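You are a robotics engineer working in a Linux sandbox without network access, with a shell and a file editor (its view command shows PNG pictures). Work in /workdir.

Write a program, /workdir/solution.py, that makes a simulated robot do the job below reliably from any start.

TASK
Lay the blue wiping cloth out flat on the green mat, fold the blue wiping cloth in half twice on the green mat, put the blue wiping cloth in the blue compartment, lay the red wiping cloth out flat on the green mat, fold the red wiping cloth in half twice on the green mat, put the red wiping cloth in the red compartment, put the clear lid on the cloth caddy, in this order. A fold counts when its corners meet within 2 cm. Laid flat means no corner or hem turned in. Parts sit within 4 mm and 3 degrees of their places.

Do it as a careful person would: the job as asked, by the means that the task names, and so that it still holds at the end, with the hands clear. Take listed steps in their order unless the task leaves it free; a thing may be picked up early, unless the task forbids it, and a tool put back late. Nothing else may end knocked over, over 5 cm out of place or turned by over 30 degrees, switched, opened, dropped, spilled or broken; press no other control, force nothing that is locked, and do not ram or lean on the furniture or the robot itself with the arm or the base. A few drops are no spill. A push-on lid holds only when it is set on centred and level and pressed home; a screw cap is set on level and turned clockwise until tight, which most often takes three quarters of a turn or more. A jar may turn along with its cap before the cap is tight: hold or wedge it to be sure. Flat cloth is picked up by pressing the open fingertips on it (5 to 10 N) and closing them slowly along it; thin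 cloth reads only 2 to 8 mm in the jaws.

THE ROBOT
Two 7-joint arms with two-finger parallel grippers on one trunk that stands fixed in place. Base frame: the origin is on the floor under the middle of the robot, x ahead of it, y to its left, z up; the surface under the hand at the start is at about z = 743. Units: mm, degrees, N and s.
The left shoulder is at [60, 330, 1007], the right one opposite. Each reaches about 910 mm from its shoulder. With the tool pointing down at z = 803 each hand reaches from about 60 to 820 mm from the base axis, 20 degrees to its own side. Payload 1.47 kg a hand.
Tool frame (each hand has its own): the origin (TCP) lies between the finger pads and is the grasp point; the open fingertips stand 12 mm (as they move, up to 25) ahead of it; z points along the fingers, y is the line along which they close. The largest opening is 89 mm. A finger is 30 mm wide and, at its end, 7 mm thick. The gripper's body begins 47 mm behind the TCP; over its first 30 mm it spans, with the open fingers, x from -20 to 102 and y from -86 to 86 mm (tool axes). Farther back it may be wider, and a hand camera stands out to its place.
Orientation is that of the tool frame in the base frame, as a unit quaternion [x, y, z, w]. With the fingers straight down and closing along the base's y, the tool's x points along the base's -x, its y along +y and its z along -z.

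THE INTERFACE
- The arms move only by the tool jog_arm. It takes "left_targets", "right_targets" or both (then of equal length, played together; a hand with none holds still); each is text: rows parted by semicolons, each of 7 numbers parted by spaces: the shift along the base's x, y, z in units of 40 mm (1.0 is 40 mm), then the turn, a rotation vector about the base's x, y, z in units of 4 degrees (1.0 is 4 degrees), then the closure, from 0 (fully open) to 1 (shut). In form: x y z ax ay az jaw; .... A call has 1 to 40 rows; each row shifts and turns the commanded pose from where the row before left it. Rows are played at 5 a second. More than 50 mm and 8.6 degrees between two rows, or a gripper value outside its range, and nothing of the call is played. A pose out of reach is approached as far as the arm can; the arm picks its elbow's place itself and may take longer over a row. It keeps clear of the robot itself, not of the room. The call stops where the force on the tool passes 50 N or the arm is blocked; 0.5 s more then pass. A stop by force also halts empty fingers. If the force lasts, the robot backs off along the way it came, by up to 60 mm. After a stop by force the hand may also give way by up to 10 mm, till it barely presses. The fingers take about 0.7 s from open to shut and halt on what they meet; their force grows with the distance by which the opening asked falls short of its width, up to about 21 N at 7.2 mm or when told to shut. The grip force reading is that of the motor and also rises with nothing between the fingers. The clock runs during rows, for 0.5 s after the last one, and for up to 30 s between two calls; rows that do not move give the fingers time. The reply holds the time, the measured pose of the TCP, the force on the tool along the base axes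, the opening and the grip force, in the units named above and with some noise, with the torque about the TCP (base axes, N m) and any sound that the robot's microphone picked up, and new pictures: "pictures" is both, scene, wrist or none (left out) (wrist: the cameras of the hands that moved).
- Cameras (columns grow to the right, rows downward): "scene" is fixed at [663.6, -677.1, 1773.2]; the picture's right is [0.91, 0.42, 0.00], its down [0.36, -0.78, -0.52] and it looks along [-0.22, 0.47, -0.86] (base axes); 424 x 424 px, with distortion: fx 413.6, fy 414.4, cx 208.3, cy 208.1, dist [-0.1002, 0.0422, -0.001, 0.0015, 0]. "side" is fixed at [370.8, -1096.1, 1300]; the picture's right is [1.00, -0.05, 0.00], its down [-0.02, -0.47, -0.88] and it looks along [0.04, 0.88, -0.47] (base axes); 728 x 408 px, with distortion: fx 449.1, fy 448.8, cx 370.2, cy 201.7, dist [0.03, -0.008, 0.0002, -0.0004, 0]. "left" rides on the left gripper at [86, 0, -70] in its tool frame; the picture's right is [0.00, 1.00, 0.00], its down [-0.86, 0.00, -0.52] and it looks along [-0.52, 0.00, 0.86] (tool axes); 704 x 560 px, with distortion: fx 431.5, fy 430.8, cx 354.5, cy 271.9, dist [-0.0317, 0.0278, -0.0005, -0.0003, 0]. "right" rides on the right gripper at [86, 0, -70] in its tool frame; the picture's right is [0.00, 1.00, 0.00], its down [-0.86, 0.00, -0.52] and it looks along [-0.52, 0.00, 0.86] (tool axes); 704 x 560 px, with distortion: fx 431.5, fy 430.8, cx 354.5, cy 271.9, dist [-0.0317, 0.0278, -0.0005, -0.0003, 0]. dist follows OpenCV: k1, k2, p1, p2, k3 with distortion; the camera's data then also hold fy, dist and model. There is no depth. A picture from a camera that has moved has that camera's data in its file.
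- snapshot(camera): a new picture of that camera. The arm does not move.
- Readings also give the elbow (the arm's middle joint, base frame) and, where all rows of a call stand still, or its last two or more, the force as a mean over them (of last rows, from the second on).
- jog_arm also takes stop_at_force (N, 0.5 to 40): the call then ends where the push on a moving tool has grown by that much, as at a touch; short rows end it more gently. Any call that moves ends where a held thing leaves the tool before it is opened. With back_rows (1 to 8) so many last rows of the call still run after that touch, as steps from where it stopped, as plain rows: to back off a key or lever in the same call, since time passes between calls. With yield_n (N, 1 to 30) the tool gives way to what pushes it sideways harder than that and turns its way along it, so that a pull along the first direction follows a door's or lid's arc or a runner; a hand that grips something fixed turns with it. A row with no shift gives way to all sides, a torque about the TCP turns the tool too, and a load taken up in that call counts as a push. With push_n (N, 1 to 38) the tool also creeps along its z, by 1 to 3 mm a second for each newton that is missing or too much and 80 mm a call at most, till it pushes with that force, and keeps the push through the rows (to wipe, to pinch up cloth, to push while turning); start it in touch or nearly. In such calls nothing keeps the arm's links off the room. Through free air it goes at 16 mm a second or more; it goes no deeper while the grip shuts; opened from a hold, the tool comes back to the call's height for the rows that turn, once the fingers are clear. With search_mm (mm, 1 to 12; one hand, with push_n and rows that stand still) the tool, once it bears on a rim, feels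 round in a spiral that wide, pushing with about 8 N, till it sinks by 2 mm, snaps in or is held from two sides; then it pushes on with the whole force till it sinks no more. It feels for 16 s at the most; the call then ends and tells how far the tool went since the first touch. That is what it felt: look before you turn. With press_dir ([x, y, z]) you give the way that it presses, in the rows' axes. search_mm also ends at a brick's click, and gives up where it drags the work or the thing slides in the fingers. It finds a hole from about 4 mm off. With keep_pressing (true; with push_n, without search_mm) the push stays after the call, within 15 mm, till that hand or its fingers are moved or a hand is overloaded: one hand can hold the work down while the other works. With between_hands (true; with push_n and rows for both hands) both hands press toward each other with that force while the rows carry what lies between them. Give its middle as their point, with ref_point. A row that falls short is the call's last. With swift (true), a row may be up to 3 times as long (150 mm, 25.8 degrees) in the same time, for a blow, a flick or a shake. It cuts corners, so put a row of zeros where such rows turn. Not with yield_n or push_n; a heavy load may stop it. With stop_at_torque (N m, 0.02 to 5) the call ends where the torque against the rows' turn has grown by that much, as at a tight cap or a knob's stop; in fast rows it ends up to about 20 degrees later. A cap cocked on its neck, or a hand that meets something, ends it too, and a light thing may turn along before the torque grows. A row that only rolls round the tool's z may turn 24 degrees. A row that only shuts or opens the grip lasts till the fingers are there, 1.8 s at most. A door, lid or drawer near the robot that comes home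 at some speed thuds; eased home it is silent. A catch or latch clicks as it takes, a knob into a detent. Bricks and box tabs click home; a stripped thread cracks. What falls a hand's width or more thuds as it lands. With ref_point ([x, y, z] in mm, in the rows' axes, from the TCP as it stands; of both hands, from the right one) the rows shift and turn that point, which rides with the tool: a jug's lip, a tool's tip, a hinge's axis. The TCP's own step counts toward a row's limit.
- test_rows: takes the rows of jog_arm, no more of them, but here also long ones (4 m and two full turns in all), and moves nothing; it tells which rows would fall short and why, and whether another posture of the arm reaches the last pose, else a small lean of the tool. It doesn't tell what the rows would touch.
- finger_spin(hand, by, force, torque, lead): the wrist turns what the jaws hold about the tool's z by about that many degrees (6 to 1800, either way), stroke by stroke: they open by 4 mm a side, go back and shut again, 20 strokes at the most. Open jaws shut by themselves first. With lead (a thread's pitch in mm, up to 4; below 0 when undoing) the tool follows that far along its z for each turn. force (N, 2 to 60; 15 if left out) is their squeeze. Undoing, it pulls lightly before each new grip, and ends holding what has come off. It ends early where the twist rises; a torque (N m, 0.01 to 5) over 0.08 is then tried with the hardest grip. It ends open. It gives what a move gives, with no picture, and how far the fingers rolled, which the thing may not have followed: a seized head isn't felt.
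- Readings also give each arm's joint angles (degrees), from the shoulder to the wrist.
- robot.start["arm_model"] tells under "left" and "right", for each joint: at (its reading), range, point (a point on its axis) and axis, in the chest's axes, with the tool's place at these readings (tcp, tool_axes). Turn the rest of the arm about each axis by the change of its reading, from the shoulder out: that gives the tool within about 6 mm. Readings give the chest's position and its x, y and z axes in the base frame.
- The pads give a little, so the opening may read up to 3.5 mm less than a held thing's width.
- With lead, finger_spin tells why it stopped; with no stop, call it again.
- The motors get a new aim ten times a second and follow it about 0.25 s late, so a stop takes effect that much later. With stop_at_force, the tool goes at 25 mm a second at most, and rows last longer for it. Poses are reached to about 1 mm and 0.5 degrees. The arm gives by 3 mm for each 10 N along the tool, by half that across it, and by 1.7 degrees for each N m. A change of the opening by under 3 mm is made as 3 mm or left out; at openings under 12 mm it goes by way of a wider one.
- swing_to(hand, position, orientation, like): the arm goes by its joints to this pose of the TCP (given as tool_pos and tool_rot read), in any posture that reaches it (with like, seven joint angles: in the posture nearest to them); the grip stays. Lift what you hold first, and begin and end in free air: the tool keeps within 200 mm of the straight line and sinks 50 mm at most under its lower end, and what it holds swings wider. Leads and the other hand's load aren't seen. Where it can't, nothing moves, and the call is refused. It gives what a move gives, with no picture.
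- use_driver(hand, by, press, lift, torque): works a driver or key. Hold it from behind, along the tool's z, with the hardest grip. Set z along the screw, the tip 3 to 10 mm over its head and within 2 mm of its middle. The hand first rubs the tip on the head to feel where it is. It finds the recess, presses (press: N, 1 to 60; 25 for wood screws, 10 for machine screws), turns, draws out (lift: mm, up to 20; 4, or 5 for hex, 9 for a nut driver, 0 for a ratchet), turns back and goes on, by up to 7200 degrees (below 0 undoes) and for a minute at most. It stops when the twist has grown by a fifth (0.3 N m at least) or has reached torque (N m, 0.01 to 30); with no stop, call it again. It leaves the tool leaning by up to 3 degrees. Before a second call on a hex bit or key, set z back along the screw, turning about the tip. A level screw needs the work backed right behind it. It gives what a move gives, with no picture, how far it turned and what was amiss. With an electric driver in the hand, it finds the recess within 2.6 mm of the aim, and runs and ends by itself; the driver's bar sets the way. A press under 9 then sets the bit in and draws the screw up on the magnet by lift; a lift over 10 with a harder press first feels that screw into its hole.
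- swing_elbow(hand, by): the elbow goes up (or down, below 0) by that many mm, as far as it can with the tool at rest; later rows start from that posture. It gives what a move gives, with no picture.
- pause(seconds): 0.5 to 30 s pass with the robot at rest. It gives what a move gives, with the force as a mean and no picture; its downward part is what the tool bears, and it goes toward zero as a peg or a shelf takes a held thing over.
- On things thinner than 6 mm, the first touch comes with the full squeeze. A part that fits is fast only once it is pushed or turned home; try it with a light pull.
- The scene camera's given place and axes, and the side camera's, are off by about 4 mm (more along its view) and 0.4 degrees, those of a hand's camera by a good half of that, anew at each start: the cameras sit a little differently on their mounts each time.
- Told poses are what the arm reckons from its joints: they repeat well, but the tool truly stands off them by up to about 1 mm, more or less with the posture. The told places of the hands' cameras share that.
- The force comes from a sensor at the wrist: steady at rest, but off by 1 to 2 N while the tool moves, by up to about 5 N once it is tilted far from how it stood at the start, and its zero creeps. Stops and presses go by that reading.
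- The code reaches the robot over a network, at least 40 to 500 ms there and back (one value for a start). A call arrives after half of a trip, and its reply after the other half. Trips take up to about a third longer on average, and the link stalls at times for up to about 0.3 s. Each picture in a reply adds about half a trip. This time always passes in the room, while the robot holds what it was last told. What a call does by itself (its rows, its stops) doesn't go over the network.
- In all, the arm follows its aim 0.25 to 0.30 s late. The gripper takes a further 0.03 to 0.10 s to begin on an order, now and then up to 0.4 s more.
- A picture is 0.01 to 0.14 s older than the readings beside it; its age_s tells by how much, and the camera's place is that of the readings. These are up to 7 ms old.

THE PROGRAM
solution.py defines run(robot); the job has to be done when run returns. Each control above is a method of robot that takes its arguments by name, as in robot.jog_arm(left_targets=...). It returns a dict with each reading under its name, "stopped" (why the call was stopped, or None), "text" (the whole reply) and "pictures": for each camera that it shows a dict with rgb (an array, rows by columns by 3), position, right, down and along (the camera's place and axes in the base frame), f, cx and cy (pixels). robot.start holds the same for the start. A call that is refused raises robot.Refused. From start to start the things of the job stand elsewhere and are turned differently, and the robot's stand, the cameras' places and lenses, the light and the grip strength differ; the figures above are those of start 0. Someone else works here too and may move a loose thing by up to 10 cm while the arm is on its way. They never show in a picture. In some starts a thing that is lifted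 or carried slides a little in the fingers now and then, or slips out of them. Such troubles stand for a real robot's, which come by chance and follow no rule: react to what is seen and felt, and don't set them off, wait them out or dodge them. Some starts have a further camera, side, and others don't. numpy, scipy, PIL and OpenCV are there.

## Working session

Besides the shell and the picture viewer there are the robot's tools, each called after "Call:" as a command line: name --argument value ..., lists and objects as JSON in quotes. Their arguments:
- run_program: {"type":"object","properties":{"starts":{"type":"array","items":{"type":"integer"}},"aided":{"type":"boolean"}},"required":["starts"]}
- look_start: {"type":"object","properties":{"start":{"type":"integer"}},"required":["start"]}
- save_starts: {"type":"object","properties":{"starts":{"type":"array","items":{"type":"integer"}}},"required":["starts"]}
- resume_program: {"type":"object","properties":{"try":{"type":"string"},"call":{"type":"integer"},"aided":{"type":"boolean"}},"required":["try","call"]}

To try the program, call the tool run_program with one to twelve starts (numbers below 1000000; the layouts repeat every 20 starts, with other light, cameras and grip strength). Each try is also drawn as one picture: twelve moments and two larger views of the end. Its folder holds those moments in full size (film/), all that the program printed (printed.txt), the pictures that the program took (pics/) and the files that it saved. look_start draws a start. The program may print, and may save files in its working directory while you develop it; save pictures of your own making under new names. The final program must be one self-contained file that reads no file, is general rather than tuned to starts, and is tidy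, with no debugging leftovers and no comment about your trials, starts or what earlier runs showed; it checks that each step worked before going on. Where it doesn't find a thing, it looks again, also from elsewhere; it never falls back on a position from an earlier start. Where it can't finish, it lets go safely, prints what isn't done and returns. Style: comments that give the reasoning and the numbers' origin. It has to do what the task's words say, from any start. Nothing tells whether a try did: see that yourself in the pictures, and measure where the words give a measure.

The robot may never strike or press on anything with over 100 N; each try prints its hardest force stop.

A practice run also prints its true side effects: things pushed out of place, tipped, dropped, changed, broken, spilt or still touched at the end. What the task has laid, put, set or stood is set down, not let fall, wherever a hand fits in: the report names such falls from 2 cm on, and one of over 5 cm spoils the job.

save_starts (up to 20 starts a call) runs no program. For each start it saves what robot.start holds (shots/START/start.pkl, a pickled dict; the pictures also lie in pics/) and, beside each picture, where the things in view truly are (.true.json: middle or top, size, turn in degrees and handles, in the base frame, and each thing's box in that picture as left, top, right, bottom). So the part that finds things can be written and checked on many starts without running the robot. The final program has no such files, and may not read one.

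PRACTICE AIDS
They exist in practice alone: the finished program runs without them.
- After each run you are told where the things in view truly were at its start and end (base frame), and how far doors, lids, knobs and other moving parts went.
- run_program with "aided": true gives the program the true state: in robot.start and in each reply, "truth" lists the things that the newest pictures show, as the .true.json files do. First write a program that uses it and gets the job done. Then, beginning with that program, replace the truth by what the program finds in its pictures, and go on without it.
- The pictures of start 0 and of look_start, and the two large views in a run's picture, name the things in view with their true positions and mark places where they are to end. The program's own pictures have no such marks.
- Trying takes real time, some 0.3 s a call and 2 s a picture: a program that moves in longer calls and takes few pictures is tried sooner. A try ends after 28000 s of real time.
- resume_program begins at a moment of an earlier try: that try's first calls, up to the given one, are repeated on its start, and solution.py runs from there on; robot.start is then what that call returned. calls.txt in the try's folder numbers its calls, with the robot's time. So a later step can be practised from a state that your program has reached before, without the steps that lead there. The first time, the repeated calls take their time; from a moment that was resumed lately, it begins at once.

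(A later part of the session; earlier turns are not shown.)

View /workdir/runs/069_start17/crops.png

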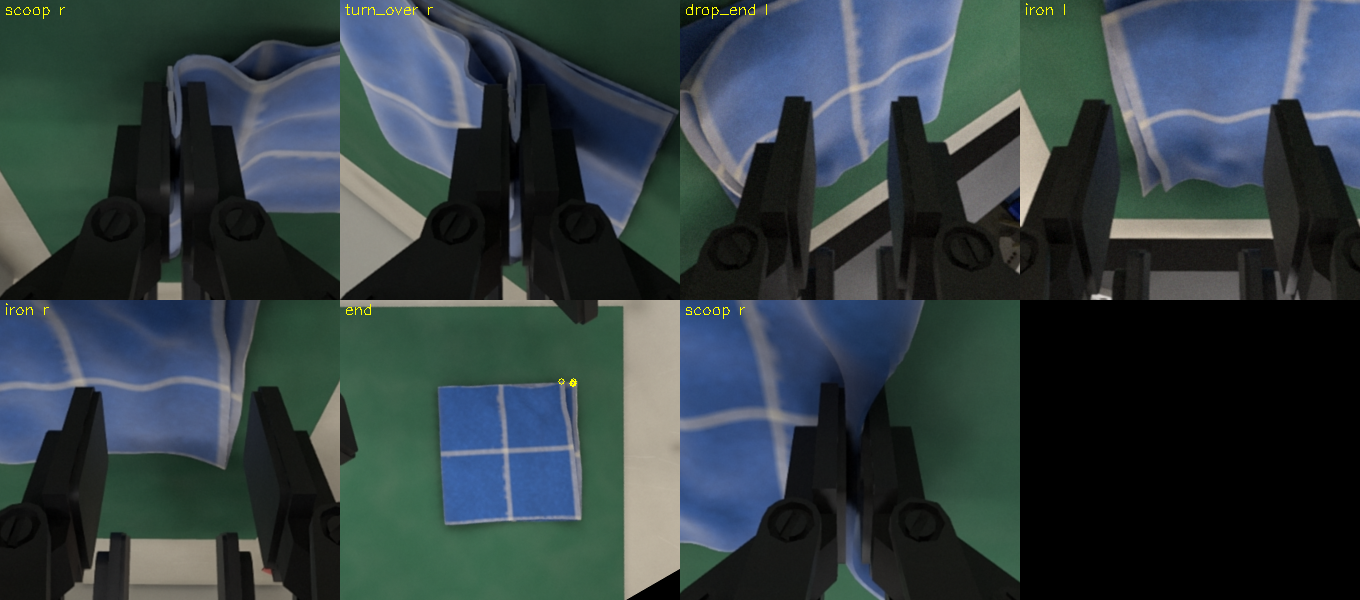

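```bash
cd /workdir; wc -l src/*.py dev/t10.py dev/log.py; cat src/d_job.py
```

```text
  337 src/a_motion.py
  351 src/b_vision.py
  231 src/c_cloth.py
  616 src/d_job.py
   61 dev/t10.py
  118 dev/log.py
 1714 total


# ---------------------------------------------------------------- the job

LOOK_YAW = {"left": 90.0, "right": -150.0}
V = dict(back=6.0, hstep=40.0, deep=34.0, spress=12.0, bite=0.15, over=3.0, land=8.0, lean=25.0, stack=4.0, reach=-3.0, hold=4)
FAR = -0.012             # a hanging cloth ends in a corner: each mm from the hold lessens a bend's doubt
OPEN = 0.72 * SEEN ** 2  # ridges and a pleat cover up a quarter at most; more is a flap


class Job:
    def __init__(self, robot):
        self.robot = robot
        self.arms = Arms(robot)
        self.hands = Handling(self.arms)
        self.mat = None
        self.places = {}
        self.begin_cloth()

    def begin_cloth(self):
        self.hint = (np.zeros(2), 0.0)  # a place, and the doubt that each mm away from it adds to a corner
        self.tried = []                 # corners where a pinch has failed since the cloth last moved
        self.hem = (np.zeros(2), 0)     # the hem that was laid last, and how many times running
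        self.misses = 0                 # lays running that have left a flap
        self.near_misses = 0            # lays that have left it open, but not quite flat

    # ---- looking

    def aside(self, hand):
        """Where a hand waits outside the other's view of the mat."""
        return pose((self.mat[0] - 80, self.mat[1] + (420 if hand == "left" else -380)), 900, self.arms.pose[hand][3], 40.0)

    def make_room(self, hand):
        """Send the other hand aside if it is not there yet."""
        goal = self.aside(OTHER[hand])
        if length((goal - self.arms.pose[OTHER[hand]])[:3]) > 20:
            self.arms.travel({OTHER[hand]: goal})

    def look(self, hand, xy, height=420.0, alone=False, yaw=None):
        """A top view round xy. The other hand steps aside unless this one moves `alone`."""
        goals = {hand: look_pose(xy, height, LOOK_YAW[hand] if yaw is None else yaw)}
        if not alone:
            goals[OTHER[hand]] = self.aside(OTHER[hand])
        self.arms.travel(goals)
        return TopView(self.arms.picture(hand), xy)

    def mat_from(self, hand, yaw):
        view = self.look(hand, self.mat, yaw=yaw)
        return view.patches(colour_mask(view.rgb, "green"), 15000)[0]

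    def find_mat(self):
        guess = np.array([480.0, 0.0])
        views = [TopView(shot, guess, (400, 500)) for shot in self.robot.start["pictures"].values()]
        seen = [p for v in views for p in v.patches(colour_mask(v.rgb, "green"), 15000)]
        self.mat = max(seen, key=lambda p: p.area).centre if seen else guess
        for _ in range(3):
            first, guess = self.mat_from("right", -85.0), self.mat
            self.mat, _, self.mat_size = first.box()
            if length(self.mat - guess) < 40:
                break
        # A camera's error on its mount turns with the hand: looks from two sides tell it from the mat's place.
        mats = first, self.mat_from("right", -205.0), self.mat_from("left", 100.0)
        axes = [np.array([m.view.shot["right"], m.view.shot["down"]])[:, :2].T for m in mats]
        error = np.linalg.solve(axes[0] - axes[1], mats[0].box()[0] - mats[1].box()[0])
        self.mat = self.mat - axes[0] @ error
        self.arms.camera_error = {"right": error, "left": np.linalg.solve(axes[2], mats[2].box()[0] - self.mat)}
        print("mats", [(m.box()[0].round(1), m.box()[2].round(1)) for m in mats])
        # The cloth is worked on a little toward the robot, where both hands reach all of it.
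        self.middle = self.mat + [-12.0, np.clip(-0.1 * self.mat[1], -8, 8)]
        self.caddy = self.mat + [0, -300]

    def cloth_in(self, view, colour):
        """The cloth on the table; the caddy's floors and things beyond the table have its colour too."""
        found = [p for p in view.cloths(colour) if p.area > 6000 and p.centre[1] > self.mat[1] - 200
                 and p.centre[0] > self.mat[0] - 260 and length(p.centre - self.mat) < 560]
        return min(found, key=lambda p: length(p.centre - self.mat), default=None)

    def find_cloth(self, colour, height=420.0):
        """Look where the cloth was last seen or laid, then all over the table."""
        search = self.mat + np.array([(0, 300), (0, 0), (200, 300), (0, 480), (220, 0)])
        for place in [self.places.get(colour, search[0]), *search]:
            for _ in range(3):
                hand = "left" if place[1] > self.mat[1] + 120 else "right"
                cloth = self.cloth_in(self.look(hand, place, height), colour)
                if cloth is None:
                    break
                off, place = length(cloth.centre - place), cloth.centre
                self.places[colour] = place
                if cloth.whole and off < 150 or off < 30:
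                    break
            if cloth is not None:
                return cloth
        raise Trouble("the %s cloth is not in view" % colour)

    def held_cloth(self, colour, hand, xy):
        cloth = self.cloth_in(self.look(hand, xy, 380.0, alone=True), colour)
        if cloth is None:
            raise Trouble("the %s cloth is not where it was laid" % colour)
        return cloth

    # ---- laying flat

    def floor(self, xy):
        return MAT_Z if (abs(xy - self.mat) < self.mat_size / 2 + 15).all() else TABLE_Z

    def failures_at(self, corner):
        return sum(length(corner.place - place) < 45 for place in self.tried)

    def corner_hold(self, hand, cloth, corner, edge):
        """Place and yaw for a pinch at a corner, its ridge along the edge that leaves by `edge`.

        A pinch at the very tip would kink it, and each failure sends the next one farther in. As in
        a pair of hands, the left hand has its camera over the edge, the right one away from it.
        """
        inward = across(edge) * np.sign(across(edge) @ corner.inward)
        deeper = 16 * min(self.failures_at(corner), 2)
        spot = cloth.foothold(corner.place + (32 + deeper) * edge + (42 + deeper) * inward, edge, 36.0)
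        return spot, yaw_along(hand, OUTWARD[hand] * edge)

    def next_hold(self, hand, cloth, released):
        """The best corner for this hand while the other one holds on, with its spot and yaw; or None."""
        arms, options = self.arms, []
        held = arms.pose[OTHER[hand]][:2]
        for corner in cloth.corners():
            toward = unit(held - corner.place)
            for edge in (corner.ahead, corner.behind):
                spot, yaw = self.corner_hold(hand, cloth, corner, edge)
                fresh = all(length(spot - place) > 70 for place in released)
                if fresh and arms.reaches(hand, spot) and all(
                        arms.gap({hand: pose(spot, MAT_Z + up, yaw, 36.0)}) > 8 for up in (0, 35, 70, 100)):
                    doubt = corner.doubt + FAR * length(held - corner.place) + self.failures_at(corner) / 2
                    options.append((doubt - edge @ toward / 2 + abs(yaw - PAIR_YAW[hand]) / 180, corner, spot, yaw))
        return min(options, key=lambda o: o[0])[1:] if options else None

    def measure_drop(self, colour, spot):
        """How far the cloth hangs from the left hand, seen from the side by the right one."""
        arms, side_look = self.arms, pose(spot - [45, 250], MAT_Z + 160, -100.0, 89.0, 85.0)
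        arms.move({"right": [changed(side_look, pitch=50.0), side_look]})
        self.hands.check_holds(["left"])
        drop = hanging_length(arms.picture("right"), arms.tip("left"), colour, self.mat)
        if drop is None:
            # A short one ends above the background that it can be told from.
            arms.shift(["left"], (0, 0, -105), hold=1)
            drop = hanging_length(arms.picture("right"), arms.tip("left"), colour, self.mat)
        return drop or 130.0

    def trail(self, colour, cloth):
        """Lift a heap by its best corner and draw it out long over the mat; returns how far it hung."""
        arms, hands = self.arms, self.hands
        corners = [c for c in cloth.corners() if arms.reaches("left", c.place + 50 * c.inward)]
        if not corners:
            raise Trouble("no corner of the %s cloth is within reach" % colour)
        corner = min(corners, key=lambda c: c.doubt + self.failures_at(c) + self.hint[1] * length(c.place - self.hint[0]))
        self.make_room("left")
        edge = max((corner.ahead, corner.behind), key=lambda e: abs(e[1]))
        spot = self.corner_hold("left", cloth, corner, edge)[0]
        press = 8.0 if self.tried else 4.0
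        self.tried.append(corner.place)
        hands.pinch({"left": (spot, yaw_for("left", edge, 90.0))}, press=press, floor=self.floor(spot))
        hands.check_holds(["left"])
        self.places[colour], self.tried = self.middle, []
        hang = pose(self.mat + [0, 40], MAT_Z + 375, PAIR_YAW["left"])
        arms.move({"left": [changed(arms.pose["left"], z=MAT_Z + 200), hang]})
        if arms.wound_up("left"):
            arms.unwind("left")
            arms.move({"left": hang}, hold=5)
        drop = self.measure_drop(colour, hang[:2])
        way, lane = ramp(drop, 18), self.mat + [-90, -160]
        arms.move({"left": pose(lane, MAT_Z + way[0][1] + CLEAR, PAIR_YAW["left"]),
                   "right": pose(lane - [0, 330], MAT_Z + 240, -120.0, 89.0, LOOK_PITCH)}, hold=2)
        hands.lay(["left"], (0, 1), way, land=8.0, step=34.0)
        self.hint = (arms.pose["left"][:2].copy(), FAR)
        self.places[colour] = self.hint[0] - [0, drop / 2]
        return drop

    def lay_pair(self, way, points, span, yaws=None, **landing):
        """Lay a cloth from both hands so that it would lie in the middle of the mat."""
        # The way begins no nearer than 185 mm, where the hands would meet the arms' feet.
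        start = max(self.middle[0] + (80 - points[-1][0]) * way, 185.0)
        self.tried = []
        self.hands.carry_pair(np.array([start, self.middle[1]]), MAT_Z + points[0][1] + CLEAR, span, yaws)
        self.hands.lay(HANDS, (way, 0), points, **landing)
        self.hint = (np.array([self.arms.pose["left"][0], self.middle[1]]), 0.0)

    def unfurl(self, colour, cloth):
        """Open a heap so that a hem lies free.

        Drawn out by one corner, it ends in the opposite one. Laid down from these two it is
        a triangle, whose tip is a third corner; from that and its neighbour it falls open.
        """
        arms, hands = self.arms, self.hands
        # From a corner it hangs by 255 mm or more; else the next lift goes by the tip that trails now.
        if self.trail(colour, cloth) < 248:
            return hands.let_go(["left"])
        cloth, released = self.held_cloth(colour, "right", arms.pose["left"][:2] - [0, 230]), []
        for hand, way in (("right", 1), ("left", -1), ("right", 1)):
            if not self.take_corner(hand, colour, cloth, released):
                break
            # Pinches at the ends of an edge are up to 225 mm apart, those across the cloth about 260.
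            # Across it the weave gives, and stays sheared if it is pulled much farther.
            span = hands.stretch(270.0)
            print("span %.0f" % span)
            if span < 140:
                raise Trouble("the hands hold the cloth too near together")
            crosswise = span > 235
            self.lay_pair(way, ramp(172, 24) if crosswise else ramp(218, 18), span, PAIR_YAW, land=7.0, step=34.0)
            self.places[colour] = self.middle
            if not crosswise:
                break
            free = OTHER[hand]
            released = [arms.pose[free][:2]]
            hands.let_go([free])
            arms.raise_elbows([hand])
            cloth = self.held_cloth(colour, free, self.middle + [-20 * way, 40 * OUTWARD[free]])
        hands.let_go([h for h in HANDS if arms.pose[h][6] == 0])

    def take_corner(self, hand, colour, cloth, released):
        """Pinch one layer at the best free corner; a miss or a double pinch is tried anew."""
        arms, press = self.arms, 4.0
        for tries_left in (2, 1, 0):
            hold = self.next_hold(hand, cloth, released)
            if hold is None:
                break
            corner, spot, yaw = hold
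            self.tried.append(corner.place)
            self.hands.pinch({hand: (spot, yaw)}, press=press, floor=self.floor(spot))
            if arms.width(hand) < HELD:
                press = 8.0
            elif arms.width(hand) < DOUBLE or not tries_left:
                return True
            else:
                # The pinch has raised the upper layer from the lower one, which a lighter one leaves lying.
                press = 2.5
                arms.move({hand: changed(arms.pose[hand], (*(-20 * corner.inward), -8))})
                self.hands.let_go([hand])
            cloth = self.held_cloth(colour, hand, spot + 0.2 * (spot - arms.pose[OTHER[hand]][:2]))
        return False

    def hem_holds(self, cloth, ways, inset):
        """The best two pinches `inset` from a hem's ends, and the side (1 far, -1 near) that it has to go to."""
        arms, options = self.arms, []
        for doubt, first, last in cloth.hems():
            edge = unit(last - first)
            spots = [cloth.foothold(end + inset[0] * s * edge + inset[1] * across(edge), edge, 36.0, 40)
                     for end, s in ((first, 1), (last, -1))]
            # What one lay by a hem has not mended, a second one by the same hem seldom does.
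            repeats = self.hem[1] * (length((first + last) / 2 - self.hem[0]) < 90)
            # The cloth has to trail on the side that it lies on now, or the held hem turns over.
            for way in ways:
                spot = dict(zip(("right", "left"), spots[::way]))
                turn = np.degrees(np.arctan2(*(way * edge)))
                if abs(turn) > 105 or not all(arms.reaches(h, spot[h]) for h in HANDS):
                    continue
                for rank, ends in enumerate(((90, -270), (90, -90), (270, -90), (270, -270))):
                    yaws = {h: end - turn for h, end in zip(HANDS, ends)}
                    if (all(YAW_RANGE[h][0] <= yaws[h] <= YAW_RANGE[h][1] for h in HANDS)
                            and arms.gap({h: pose(spot[h], MAT_Z, yaws[h], 36.0) for h in HANDS}) > 10):
                        options.append((doubt + abs(turn) / 45 + rank / 4 + 3 * repeats,
                                        {h: (spot[h], yaws[h]) for h in HANDS}, way, repeats))
        return min(options, key=lambda o: o[0])[1:] if options else None

    def lay_by_hem(self, holds, way, repeats, inset, press):
        """Take a hem by both ends and lay the cloth down anew; the rest falls open."""
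        arms, hands = self.arms, self.hands
        line = unit(holds["left"][0] - holds["right"][0])
        inward = {h: 10 * (way * across(line) - OUTWARD[h] * line) for h in HANDS}
        hands.pinch_top(holds, inward, press, min(self.floor(xy) for xy, _ in holds.values()))
< truncated lines 276-330 >
...MAT_Z + points[0][1] + CLEAR,
                         length(right - left) + 3, lean=35.0)
        hands.lay(HANDS, (1, 0), points, land=9.0, step=24.0, back=0.0)
        hands.slip_off(HANDS, (1, 0))
        return np.array([end - 50, self.middle[1]])

    def fold_second(self, strip):
        """Turn the strip's right end over onto its left end, which stays where it lies.

        Only a scoop takes both layers. It leaves a kink that makes the last 15 mm stand up,
        so that end is ironed afterward.
        """
        arms, hands, ends = self.arms, self.hands, strip.square()
        first, last = unit(ends[2] - ends[3]), unit(ends[1] - ends[0])
        inward = unit(ends[0] - ends[3] + ends[1] - ends[2])
        # The far side goes to the hand whose shoulder is nearer. The hands lean apart to find room.
        far, near = HANDS if self.mat[1] > 20 else HANDS[::-1]
        start = {near: ends[3] + 19 * first, far: ends[2] - 18 * first}
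        goal = {h: ends[0] + (19 + length(start[h] - start[near])) * last for h in HANDS}
        yaws = {near: yaw_along(near, -first), far: yaw_along(far, first)}
        hands.scoop({h: (start[h], yaws[h], -17.0) for h in HANDS}, inward, V["deep"], 2, V["spress"])
        hands.check_holds(HANDS)
        goal = {h: xy - (V["deep"] - V["over"]) * inward for h, xy in goal.items()}
        hands.turn_over({near: (goal[near], yaw_along(near, -last)), far: (goal[far], yaw_along(far, last))}, V["land"], V["lean"])
        hands.check_holds(HANDS)
        hands.drop_end(inward)
        hands.iron({h: xy - 10 * inward for h, xy in goal.items()}, inward, V["deep"] + V["reach"])
        arms.move({far: changed(arms.pose[far], (60, 0, 30)), near: changed(arms.pose[near], (-60, 0, 30))})
        return ends.mean(0) + SIDE / 4 * inward

    def take_packet(self, packet):
        """Scoop a packet up by its last fold; returns how long it trails from the fingers."""
        ends = packet.square()
        back, line = (ends[2] + ends[3]) / 2, unit(ends[2] - ends[3])
        self.hands.scoop({"right": (back, yaw_along("right", line), 0.0)}, across(line), 42.0, 4, 7.0)
        if self.arms.width("right") < DOUBLE + 0.5:
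            self.hands.let_go(["right"])
            raise Trouble("the fingers hold only a part of the packet")
        return length((ends[0] + ends[1]) / 2 - back) - 37

    def is_strip(self, cloth):
        if not (cloth.whole and self.on_mat(cloth) and abs(cloth.box()[1][1]) < 0.3):
            return False
        return bool((abs(cloth.box()[2] - [SEEN / 2, SEEN]) < 16).all())

    def is_packet(self, cloth):
        if not (cloth.whole and self.on_mat(cloth) and abs(cloth.box()[1][1]) < 0.5):
            return False
        return bool((abs(cloth.box()[2] - SEEN / 2) < 22).all())

    # ---- stowing

    def find_compartment(self, colour):
        """Centre and axis of a compartment's coloured floor, and a view of it from straight above."""
        for shift, height in (((0, 0), 330), ((0, 0), 480), ((0, -120), 480)):
            place = self.caddy[:2] + [-90 if colour == "blue" else 90, 0] + shift
            for _ in range(3):
                view = self.look("right", place, height)
                floors = [p for p in view.patches(colour_mask(view.rgb, colour), 22000) if p.area < 36000
                          and length(p.centre - place) < 200]
                if not floors:
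                    break
                centre, axis, _ = floors[0].box()
                if height == 330 and length(centre - place) < 25:
                    return centre, axis, view
                place, height = centre, 330
        raise Trouble("the %s compartment is not in view" % colour)

    def carry_in(self, packet, centre, axis):
        """Take the packet by its last fold and draw it over the rim into the compartment."""
        arms, hands, tail = self.arms, self.hands, self.take_packet(packet)
        inward = -across(axis)
        wall, end = centre - 88 * inward, tail + 26
        way = [pose(wall + u * inward, MAT_Z + z, yaw_along("right", axis)) for u, z in
               ((-55, tail + 35), (0, tail + 12), (0.4 * tail, 46 + 0.35 * tail), (0.8 * tail, 60),
                (end - 10, 42), (end, 24), (end, 11))]
        arms.move({"right": [changed(arms.pose["right"], z=way[0][2]), way[0]]}, 30.0, hold=1)
        hands.check_holds(["right"])
        arms.move({"right": way[1:]}, 16.0)
        hands.check_holds(["right"])
        arms.move({"right": [changed(way[-1], (*(u * inward), up), opening=20.0)
                             for u, up in ((1, 0), (3, 1), (12, 6), (14, 30), (10, 110))]})

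    def take_back(self, colour, spot):
        """Draw a cloth out of the caddy, onto the mat."""
        self.hands.pinch({"right": (spot, -180.0)}, 44.0, 7.0, MAT_Z + 6)
        self.hands.check_holds(["right"])
        self.arms.shift(["right"], z=MAT_Z + 330)
        self.places[colour] = self.middle
        self.set_down()

    def is_stowed(self, colour, centre, axis, before):
        self.look("right", centre, 330.0)
        return True

    def stow(self, colour, packet):
        centre, axis, before = self.find_compartment(colour)
        self.carry_in(packet, centre, axis)
        if self.is_stowed(colour, centre, axis, before):
            return True
        self.take_back(colour, centre)
        return False

    def put_away(self, colour):
        """Each round looks at the cloth and takes the one step that its state calls for."""
        folds = 0
        self.begin_cloth()
        for _ in range(60):
            try:
                cloth = self.find_cloth(colour, 330.0 if folds > 1 else 410.0)
                if folds == 2 and self.is_packet(cloth):
                    if self.stow(colour, cloth):
                        return
                    folds = 0
                elif folds == 1 and self.is_strip(cloth):
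                    self.places[colour], folds = self.fold_second(cloth), 2
                elif self.is_flat(cloth):
                    self.places[colour], folds = self.fold_first(cloth), 1
                else:
                    failed, folds = folds, 0
                    self.flatten(colour, cloth, failed)
            except Trouble:
                fail()
                self.recover()
        raise Trouble("the %s cloth is not folded and put away" % colour)

    # ---- the lid

    def locate(self, name, place, finder):
        """What `finder` tells of a rigid thing. Two looks from opposite sides cancel the camera's error."""
        self.make_room("right")
        for shift, height in (((0, 0), 350), ((0, 0), 480), ((130, -60), 480), ((-90, -60), 480), ((0, 120), 480)):
            finds, aim = [], place + shift
            for _ in range(5):
                # The first look is from the side that the wrist is turned to already.
                yaw = -270.0 if (self.arms.pose["right"][3] < -180) != bool(finds) else -90.0
                self.arms.travel({"right": look_pose(aim, height, yaw)})
                found = finder(self.arms.picture("right"), aim)
                if found is None:
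                    break
                centred = height == 350 and length(found[:2] - aim) < (18 if finds else 45)
                finds, aim, height = finds + [found] if centred else [], found[:2], 350
                if len(finds) == 2:
                    return np.mean(finds, 0)
        raise Trouble("the %s is not to be found" % name)

    def feel_down(self, p, lowest):
        """Go down from the pose p to the first touch; returns the fingertips' height there."""
        self.arms.travel({"right": p})
        if not self.arms.move({"right": changed(p, z=lowest)}, 5.0, stop_at_force=4.0):
            return lowest
        return self.arms.tip("right")[2] + tip_shortfall(p[6])

    def take_lid(self, lid, foot):
        """Grip the knob as deep as the lid allows; the lid's foot is no higher than `foot`."""
        arms = self.arms
        # The fingers close along the lid's length, so that its long ends cannot dip.
        above = pose(lid, foot + 46, lid[2] - 90, 60.0, lid[3])
        top = self.feel_down(above, TABLE_Z)
        # Shutting fingers grow longer, so the tips are set 2 mm over the lid as they will be then.
        arms.move({"right": [changed(above, z=top + 2), changed(above, z=top + 2, opening=0.0)]}, hold=3)
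        print('grip', top, arms.width('right'))
        if abs(arms.width("right") - KNOB) > 4:
            raise Trouble("the knob is not in the fingers")

    def set_lid(self, place, foot):
        """Carry the lid low to a place (x, y, turn) and set it down with its foot at that height."""
        arms = self.arms
        held = arms.pose["right"]
        # 16 mm over the rim leave room for a lid that sinks in the fingers.
        over = pose(place, max(RIM_Z + 28, held[2] + 20), place[2] - 90)
        arms.move({"right": [changed(held, z=over[2]), over]}, 30.0, hold=1)
        if abs(arms.width("right") - KNOB) > 4:
            raise Trouble("the lid has slipped")
        over = changed(over, (*(place[:2] - arms.tip("right")[:2]), 0))
        arms.move({"right": changed(over, z=foot + PLATE - 6)}, 3.0, stop_at_force=4.0)
        print('touch', (arms.tip('right') - [*place[:2], foot + PLATE + 2]).round(1))
        self.release_lid()

    def release_lid(self):
        p = changed(self.arms.pose["right"], z=self.arms.tip("right")[2], opening=60.0)
        self.arms.move({"right": [p, p, p, changed(p, (0, 0, 45))]})

    def jiggle_lid(self, caddy):
        """Push the knob 4 mm each way between loose fingers: the lip drops in as it passes its seat."""
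        for turn in (caddy[2], caddy[2] - 90):
            over = pose(caddy, RIM_Z + 50, turn - 90, 60.0)
            self.feel_down(over, RIM_Z + PLATE + 4)
            loose = changed(self.arms.pose["right"], opening=KNOB + 5)
            way = [changed(loose, (*(u * heading(turn)), 0)) for u in (0, 0, 6.5, 6.5, -6.5, -6.5, 0)]
            self.arms.move({"right": way + [changed(loose, opening=60.0), over]}, 4.5)

    def lid_is_home(self, caddy):
        """A lid that is not in its seat has its lip on the rim, 7 mm higher, at one of two opposite corners."""
        corner = 150 * heading(caddy[2]) + 60 * across(heading(caddy[2]))
        tops = [self.feel_down(pose(caddy[:2] + s * corner, RIM_Z + 18, caddy[2] - 90), RIM_Z - 3) for s in (1, -1)]
        self.arms.shift(["right"], z=TRAVEL_Z + 10)
        print('tops', tops)
        return all(abs(top - SEAT_Z - PLATE) < 3 for top in tops)

    def close_caddy(self):
        place, spare = self.caddy[:2] + [40, -240], None
        for _ in range(7):
            lid = self.locate("lid", place, lid_in)
            print('lid', lid.round(1), _thing(self.arms, 'clear lid'))
            try:
                if spare is not None and (abs(lid[:2] - self.caddy[:2]) < LID - 5).all():
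                    # It lies wrong on the caddy, or leans on it: back to the table, to begin anew.
                    self.take_lid(lid, RIM_Z)
                    self.set_lid(spare, TABLE_Z)
                else:
                    spare = lid if spare is None else spare
                    self.caddy = self.locate("caddy", self.caddy[:2], caddy_in)
                    self.take_lid(lid, TABLE_Z)
                    self.set_lid(self.caddy, SEAT_Z)
                    for _ in range(2):
                        if self.lid_is_home(self.caddy):
                            return
                        self.jiggle_lid(self.caddy)
                    if self.lid_is_home(self.caddy):
                        return
            except Trouble:
                fail()
                self.release_lid()
            place = self.arms.pose["right"][:2].copy()
        raise Trouble("the lid is not on the caddy")

    # ---- when a step fails

    def set_down(self):
        """Set down what the hands hold, over the mat, and open them."""
        arms = self.arms
        holding = [h for h in HANDS if arms.pose[h][6] == 0 and arms.width(h) >= HELD]
        for h in set(HANDS) - set(holding):
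            if arms.pose[h][2] < TRAVEL_Z - 15:
                self.hands.let_go([h])
            arms.travel({h: self.aside(h)})
        if holding:
            here = np.mean([arms.pose[h][:3] for h in holding], 0)
            # Going down on a slope draws the cloth out long instead of heaping it up.
            shift = self.middle - here[:2]
            shift += unit(shift) * np.clip(here[2] - MAT_Z + 70 - length(shift), 0, 120)
            arms.move({h: changed(arms.pose[h], (*shift, 0), z=MAT_Z + 14, roll=0.0) for h in holding}, 30.0)
            self.hands.let_go(holding)
            self.hint = (here[:2] + shift, FAR)

    def recover(self):
        """Get the hands free; where the way to the mat is barred, they go straight down and open."""
        arms = self.arms
        for step in (self.set_down, arms.raise_elbows, self.set_down):
            try:
                step()
            except Trouble:
                fail()
                continue
            if step == self.set_down:
                return
        for h in HANDS:
            try:
                if arms.pose[h][6] == 0 and arms.width(h) >= HELD:
                    arms.move({h: changed(arms.pose[h], z=MAT_Z + 14)}, 20.0, stop_at_force=6.0)
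                self.hands.let_go([h])
            except Trouble:
                fail()


def hanging_length(shot, top, colour, mat):
    """How far a cloth hangs below the point `top` in a picture from the side, or None."""
    sideways = unit(np.cross([0, 0, 1], top - shot["position"]))
    down, aside = np.mgrid[0:top[2] - MAT_Z, -130:131].astype(float)
    points = top + aside[..., None] * sideways - down[..., None] * np.array([0, 0, 1.0])
    rgb = cv2.remap(shot["rgb"], project(shot, points).astype(np.float32), None, cv2.INTER_LINEAR)
    # Only the table round the mat counts as background: beyond it stand other coloured things.
    sight = points - shot["position"]
    behind = shot["position"] + sight * ((MAT_Z - shot["position"][2]) / np.minimum(sight[..., 2:], -1))
    clear = (behind[..., 0] > mat[0] - 225) & (np.linalg.norm(behind[..., :2] - mat, axis=-1) < 640)
    mask = cv2.morphologyEx((colour_mask(rgb, colour) & clear).astype(np.uint8), cv2.MORPH_OPEN, disc(3))
    count, _, stats, _ = cv2.connectedComponentsWithStats(cv2.morphologyEx(mask, cv2.MORPH_CLOSE, disc(11)))
    if count < 2:
        return None  # it ends above that background
    part = stats[1 + np.argmax(stats[1:, cv2.CC_STAT_AREA])]
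    return float(part[cv2.CC_STAT_TOP] + part[cv2.CC_STAT_HEIGHT]) + 4  # the pale hem goes unseen


def run(robot):
    job = Job(robot)
    try:
        job.find_mat()
        for colour in ("blue", "red"):
            job.put_away(colour)
        job.close_caddy()
    except Trouble as trouble:
        print("Not done:", trouble)
        job.recover()
    job.arms.travel({h: changed(job.aside(h), z=980.0) for h in HANDS})
```

```bash
cd /workdir; cat src/c_cloth.py
```

```text
# ---------------------------------------------------------------- handling cloth

HELD = 1.0          # shut jaws read 0, a pinch of cloth 1.5 or more
DOUBLE = 3.5        # one layer reads 3.2 at most, two mostly read 3.6 or more
JAMMED = 8.5        # more than four layers read: the cloth stands crosswise between the jaws
LAYER = 1.15        # a layer's share of a stack's height
CLEAR = 14.0        # a hem is carried this much over a ramp's top: dragged the wrong way, it would tuck


def yaw_along(hand, way):
    """The yaw that puts the camera on the side `way`, or the nearest that the wrist allows."""
    low, high = YAW_RANGE[hand]
    middle = (low + high) / 2
    yaw = np.degrees(np.arctan2(-way[1], -way[0]))
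    return float(np.clip(middle + (yaw - middle + 180) % 360 - 180, low, high))


def ramp(drop, doubt, shallow=4.0):
    """Travel and height of a hand that lays down a cloth that hangs by drop +- doubt.

    A hem tucks under if the cloth is stood on it. So the way falls by only 1 in `shallow`
    while the hem may be touching down. It never gets steeper than 1 in 1, for then the
    hand would pay out more cloth than it covers ground, and that makes a pleat.
    """
    rod = drop - doubt
    points = [(0.0, drop + doubt)]
    for z, run in ((rod - 6, shallow), (0.8 * rod - 5, 2.0), (35.0, 1.0), (30.0, 3.0)):
        points.append((points[-1][0] + run * (points[-1][1] - z), z))
    return points


def roll_for(yaw, way, lean):
    """The roll that makes the fingertips trail by `lean` when the hand goes along `way`."""
    return lean * np.sign(np.array([-np.sin(np.radians(yaw)), np.cos(np.radians(yaw))]) @ way)


def straddle(anchor, way, yaw, pitch, opening, rise):
    """The pose that has one fingertip at `anchor`, and the other one along `way` from it, `rise` higher."""
    roll = -roll_for(yaw, way, np.degrees(np.arcsin(rise / (max(opening, 20.0) + 5))))
    axes = orientation(yaw, pitch, roll)
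    jaw = axes[:, 1] * np.sign(axes[:2, 1] @ way)
    # Of a leaning fingertip, 30 by 7 mm, it is the lowest corner that stands at the anchor's height.
    tip = anchor + opening / 2 * jaw + tip_shortfall(opening) * axes[:, 2]
    return changed(pose(tip, tip[2] + 15 * abs(axes[2, 0]) + 7 * max(jaw[2], 0), yaw, opening, pitch), roll=roll)


class Handling:
    """What the hands can do with a cloth: pinch, hang, stretch, lay down, let go."""

    def __init__(self, arms):
        self.arms = arms

    def touch(self, poses, press):
        """Set the fingertips down on the cloth; returns poses that push by `press`."""
        arms, down = self.arms, {}
        for h, p in poses.items():
            # Fingertips on cloth stand 2 mm over what it lies on.
            down[h] = changed(p, (0, 0, 2 + arms.dip(h, p) - tip_shortfall(p[6]) - GIVE * press))
        arms.travel({h: changed(p, (0, 0, 14 + GIVE * press)) for h, p in down.items()})
        zero = {h: arms.force(h)[2] for h in poses}
        for _ in range(7):
            arms.move(down, 8.0, hold=1)
            push = {h: arms.force(h)[2] - zero[h] for h in poses}
            down = {h: changed(down[h], (0, 0, GIVE * (f - press) - 0.7 * (f < 1))) for h, f in push.items()}
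            if all(max(1.0, 0.8 * press - 1.5) <= f <= press + 6 for h, f in push.items()):
                return down
        raise Trouble("the fingertips do not come to rest on the cloth")

    def closing(self, p, pace):
        """Poses that shut the fingers by `pace` mm a row, with their tips at one height.

        Openings under 12 mm go by way of a wider one, so the steps end at 13. The slight
        turns keep the rows at their pace: a row that only shuts waits for the fingers.
        """
        along = orientation(*p[3:6])[:, 2]
        widths = [*np.linspace(p[6], 13, int(p[6] / pace)), 0, 0, 0]
        return [changed(p, (tip_shortfall(w) - tip_shortfall(p[6])) * along, opening=w, yaw=p[3] + 0.6 * (k % 2))
                for k, w in enumerate(widths, 1)]

    def pinch(self, holds, opening=36.0, press=4.0, floor=MAT_Z, pace=9.0):
        """Press the open fingertips on the cloth, close them along it, and lift a little.

        A narrow, light pinch takes the top layer alone; by a fold, a firm one takes both.
        """
        poses = {h: pose(xy, floor, yaw, opening) for h, (xy, yaw) in holds.items()}
        ways = {h: self.closing(p, pace) for h, p in self.touch(poses, press).items()}
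        self.arms.move({h: way + [changed(way[-1], (0, 0, up)) for up in (8, 20)] for h, way in ways.items()})

    def pinch_top(self, holds, inward, press, floor):
        """Pinch the top layer alone: after a miss or a double pinch a hand tries farther `inward`."""
        for tries_left in (2, 1, 0):
            self.pinch(holds, press=press, floor=floor)
            widths = {h: self.arms.width(h) for h in holds if not HELD <= self.arms.width(h) < DOUBLE}
            if not widths or not tries_left:
                break
            self.let_go(widths, 10.0)
            holds = {h: (holds[h][0] + inward[h], holds[h][1]) for h in widths}
            press = 8.0 if min(widths.values()) < HELD else 2.5
        self.check_holds(inward)

    def scoop(self, holds, inward, deep, layers, press):
        """Take all layers at an edge: one fingertip stands on them, the other sweeps the edge up to it.

        `holds` gives each hand's point on the edge, yaw and pitch.
        """
        arms, opening, heights = self.arms, deep + 5, []
        # Level fingers feel the stack with the inner tip; rolled ones feel the mat with the outer tip.
        for drop, floor in ((0.0, layers * LAYER - 1), (layers * LAYER + 5, -1.5)):
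            poses = {h: changed(straddle([*(edge + deep * inward), MAT_Z], -inward, yaw, pitch, opening, -drop), z=MAT_Z + floor)
                     for h, (edge, yaw, pitch) in holds.items()}
            self.touch(poses, 4.0)
            heights.append({h: arms.tip(h)[2] + tip_shortfall(opening) - arms.dip(h, p) for h, p in poses.items()})
        ways = {}
        for h, (edge, yaw, pitch) in holds.items():
            stack = np.clip(heights[0][h] - heights[1][h], 0.65 * layers * LAYER, 8.0)
            anchor = [*(edge + deep * inward), heights[1][h] + stack - GIVE * press]
            way = [straddle(anchor, -inward, yaw + 0.6 * (k % 2), pitch, w, -stack - V["bite"])
                   for k, w in enumerate([opening, opening, *np.linspace(opening, 13, int(opening / 6))[1:], 0, 0, 0])]
            ways[h] = way + [changed(way[-1], (0, 0, 12), roll=0.0)] * 2
        arms.move(ways)
        print("     scoop", [np.round([q[h] - MAT_Z for q in heights], 1) for h in holds], [arms.width(h) for h in holds])

    def turn_over(self, goals, land, lean):
        """Carry a held end in an arc to the goals (place, yaw), leaning by `lean` toward them.

        The arc is a fifth flatter than a half circle: a taut cloth would draw its bottom along.
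        """
        arms, ways = self.arms, {}
        for h, (goal, yaw) in goals.items():
            p, way = arms.pose[h], goal - arms.pose[h][:2]
            ways[h] = []
            for part, rise in ((0.1, 0.33), (0.25, 0.6), (0.42, 0.76), (0.58, 0.76), (0.75, 0.6), (0.9, 0.36),
                               (0.99, 0.14), (1.0, 0.0)):
                to = pose(p[:2] + part * way, MAT_Z + land + rise * length(way) / 2, p[3] + part * (yaw - p[3]), 0.0, p[4])
                to[5] = min(1.0, 2 * part) * roll_for(yaw, way, lean)
                ways[h].append(changed(to, (0, 0, arms.dip(h, to))))
        arms.move(ways, 26.0, hold=1)

    def drop_end(self, way):
        """Open and rise, so that the end in the jaws falls over forward."""
        arms = self.arms
        arms.move({h: [changed(p, (*(u * way), up), opening=w, yaw=p[3] + 0.6 * (k % 2)) for k, (u, up, w) in
                       enumerate(((0, 1, 13), (0, 3, 20), (1, 9, 22), (3, 20, 22), (4, 40, 22)))]
                   for h, p in arms.pose.items()})

    def iron(self, anchors, way, reach):
        """One fingertip holds a packet down, the other pushes its standing end over and presses it flat."""
        ways = {}
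        for h, xy in anchors.items():
            yaw, pitch = self.arms.pose[h][3:5]
            steps = [(40, 0, 3), (40, 0, 3), (8, 0, 3), (-1, 0, 3), *((-1, w, 3) for w in np.linspace(13, reach, 5)),
                     *[(-2.5, reach, -0.5)] * V["hold"], (8, reach, 0), (45, reach, 0)]
            ways[h] = [straddle([*xy, MAT_Z + V["stack"] + up], way, yaw + 0.6 * (k % 2), pitch, w, rise)
                       for k, (up, w, rise) in enumerate(steps)]
        self.arms.move({h: w[:-2] for h, w in ways.items()}, 22.0)
        self.check_holds([])
        self.arms.move({h: w[-2:] for h, w in ways.items()}, 22.0)

    def check_holds(self, hands):
        for h in hands:
            if self.arms.width(h) < HELD:
                raise Trouble("the %s hand holds no cloth" % h)

    def let_go(self, hands, rise=90.0):
        """Open where the hands are; rise slowly until the fingers are off the cloth."""
        self.arms.move({h: [changed(self.arms.pose[h], (0, 0, up), opening=40.0)
                            for up in (1, 2, 10, rise)] for h in hands})

    def spread(self, hands, way):
        """Undo a pinch at a hem: open while pressing, and draw the hem out along `way`."""
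        ways = {}
        for h in hands:
            p = self.arms.pose[h]
            p = changed(p, z=MAT_Z + 2 + self.arms.dip(h, p) - GIVE * 5)
            # The rear finger all but stands on the cloth, while the front one takes the hem along.
            ways[h] = [p] + [changed(p, (*((w / 2 + 8 * w / 44) * np.asarray(way)), -tip_shortfall(w)), opening=w)
                             for w in (13.0, 21.0, 29.0, 37.0, 44.0, 44.0)]
            ways[h] += [changed(ways[h][-1], (0, 0, up)) for up in (8, 90)]
        self.arms.move(ways)

    def slip_off(self, hands, way):
        """Let go of a fold with leaning fingers: forward first, or they would flick it back."""
        self.arms.move({h: [changed(self.arms.pose[h], (*(u * np.asarray(way)), up), opening=18.0)
                            for u, up in ((1, 1), (3, 2), (14, 5), (30, 14), (36, 80))] for h in hands})

    def stretch(self, most):
        """Part the hands until the cloth is taut, or to `most`; returns how far apart they may stay."""
        arms = self.arms
        line = (arms.pose["left"] - arms.pose["right"])[:2]
        if length(line) > most - 10:
            return length(line)
        part = (most - length(line)) / 2 * unit(line)
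        taut = arms.move({h: changed(arms.pose[h], (*(OUTWARD[h] * part), 15)) for h in HANDS}, 3.7, stop_at_force=3.5)
        self.check_holds(HANDS)
        # A stop comes 0.25 s late, which is about 4 mm for each hand.
        return length((arms.pose["left"] - arms.pose["right"])[:2]) - 8 * taut

    def carry_pair(self, middle, z, span, yaws=None, lean=0.0):
        """Lift a cloth by both hands, `span` apart, to hang along y.

        The hands turn with the line between them, unless their yaws are given.
        """
        arms = self.arms
        left, right = arms.pose["left"][:2], arms.pose["right"][:2]
        here, turn = (left + right) / 2, np.arctan2(*(left - right))
        yaws = yaws or {h: arms.pose[h][3] + np.degrees(turn) for h in HANDS}
        # A camera between the hands needs 200 mm of span and two need 240; else their hands lean apart.
        inward = [h for h in HANDS if abs(yaws[h]) < 180]
        pitch = {h: np.clip(0.6 * (160 + 40 * len(inward) - span), 0, 28) * (h in inward) for h in HANDS}
        ways = {h: [] for h in HANDS}
        for part, rise in ((0.0, 0.08), (0.2, 0.6), (0.45, 0.92), (0.75, 1.0), (1.0, 1.0)):
            line = np.array([np.sin(turn * (1 - part)), np.cos(turn * (1 - part))])
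            for h in HANDS:
                p = arms.pose[h]
                to = pose(here + part * (middle - here) + OUTWARD[h] * span / 2 * line, p[2] + rise * (z - p[2]),
                          p[3] + part * (yaws[h] - p[3]), 0.0, min(1.0, 0.5 + rise) * pitch[h])
                ways[h].append(changed(to, roll=part * roll_for(yaws[h], (1, 0), lean)))
        arms.move(ways, 46.0, hold=2)
        self.check_holds(HANDS)

    def lay(self, hands, way, points, land=2.0, step=28.0, back=12.0):
        """Draw a hanging cloth down along `way` by a ramp of (travel, height) points."""
        arms, way = self.arms, np.asarray(way, float)
        # Going back while landing leaves slack, so that the held part is not pulled under.
        end = points[-1][0]
        points = [*points, (end - back / 3, 22), (end - back * 2 / 3, 16), (end - back, land + 2), (end - back, land)]
        ways = {h: [changed(arms.pose[h], (*(u * way), 0), z=MAT_Z + z) for u, z in points] for h in hands}
        arms.move({h: [changed(p, (0, 0, arms.dip(h, ways[h][-1]))) for p in ways[h]] for h in hands}, step)
        self.check_holds(hands)
```

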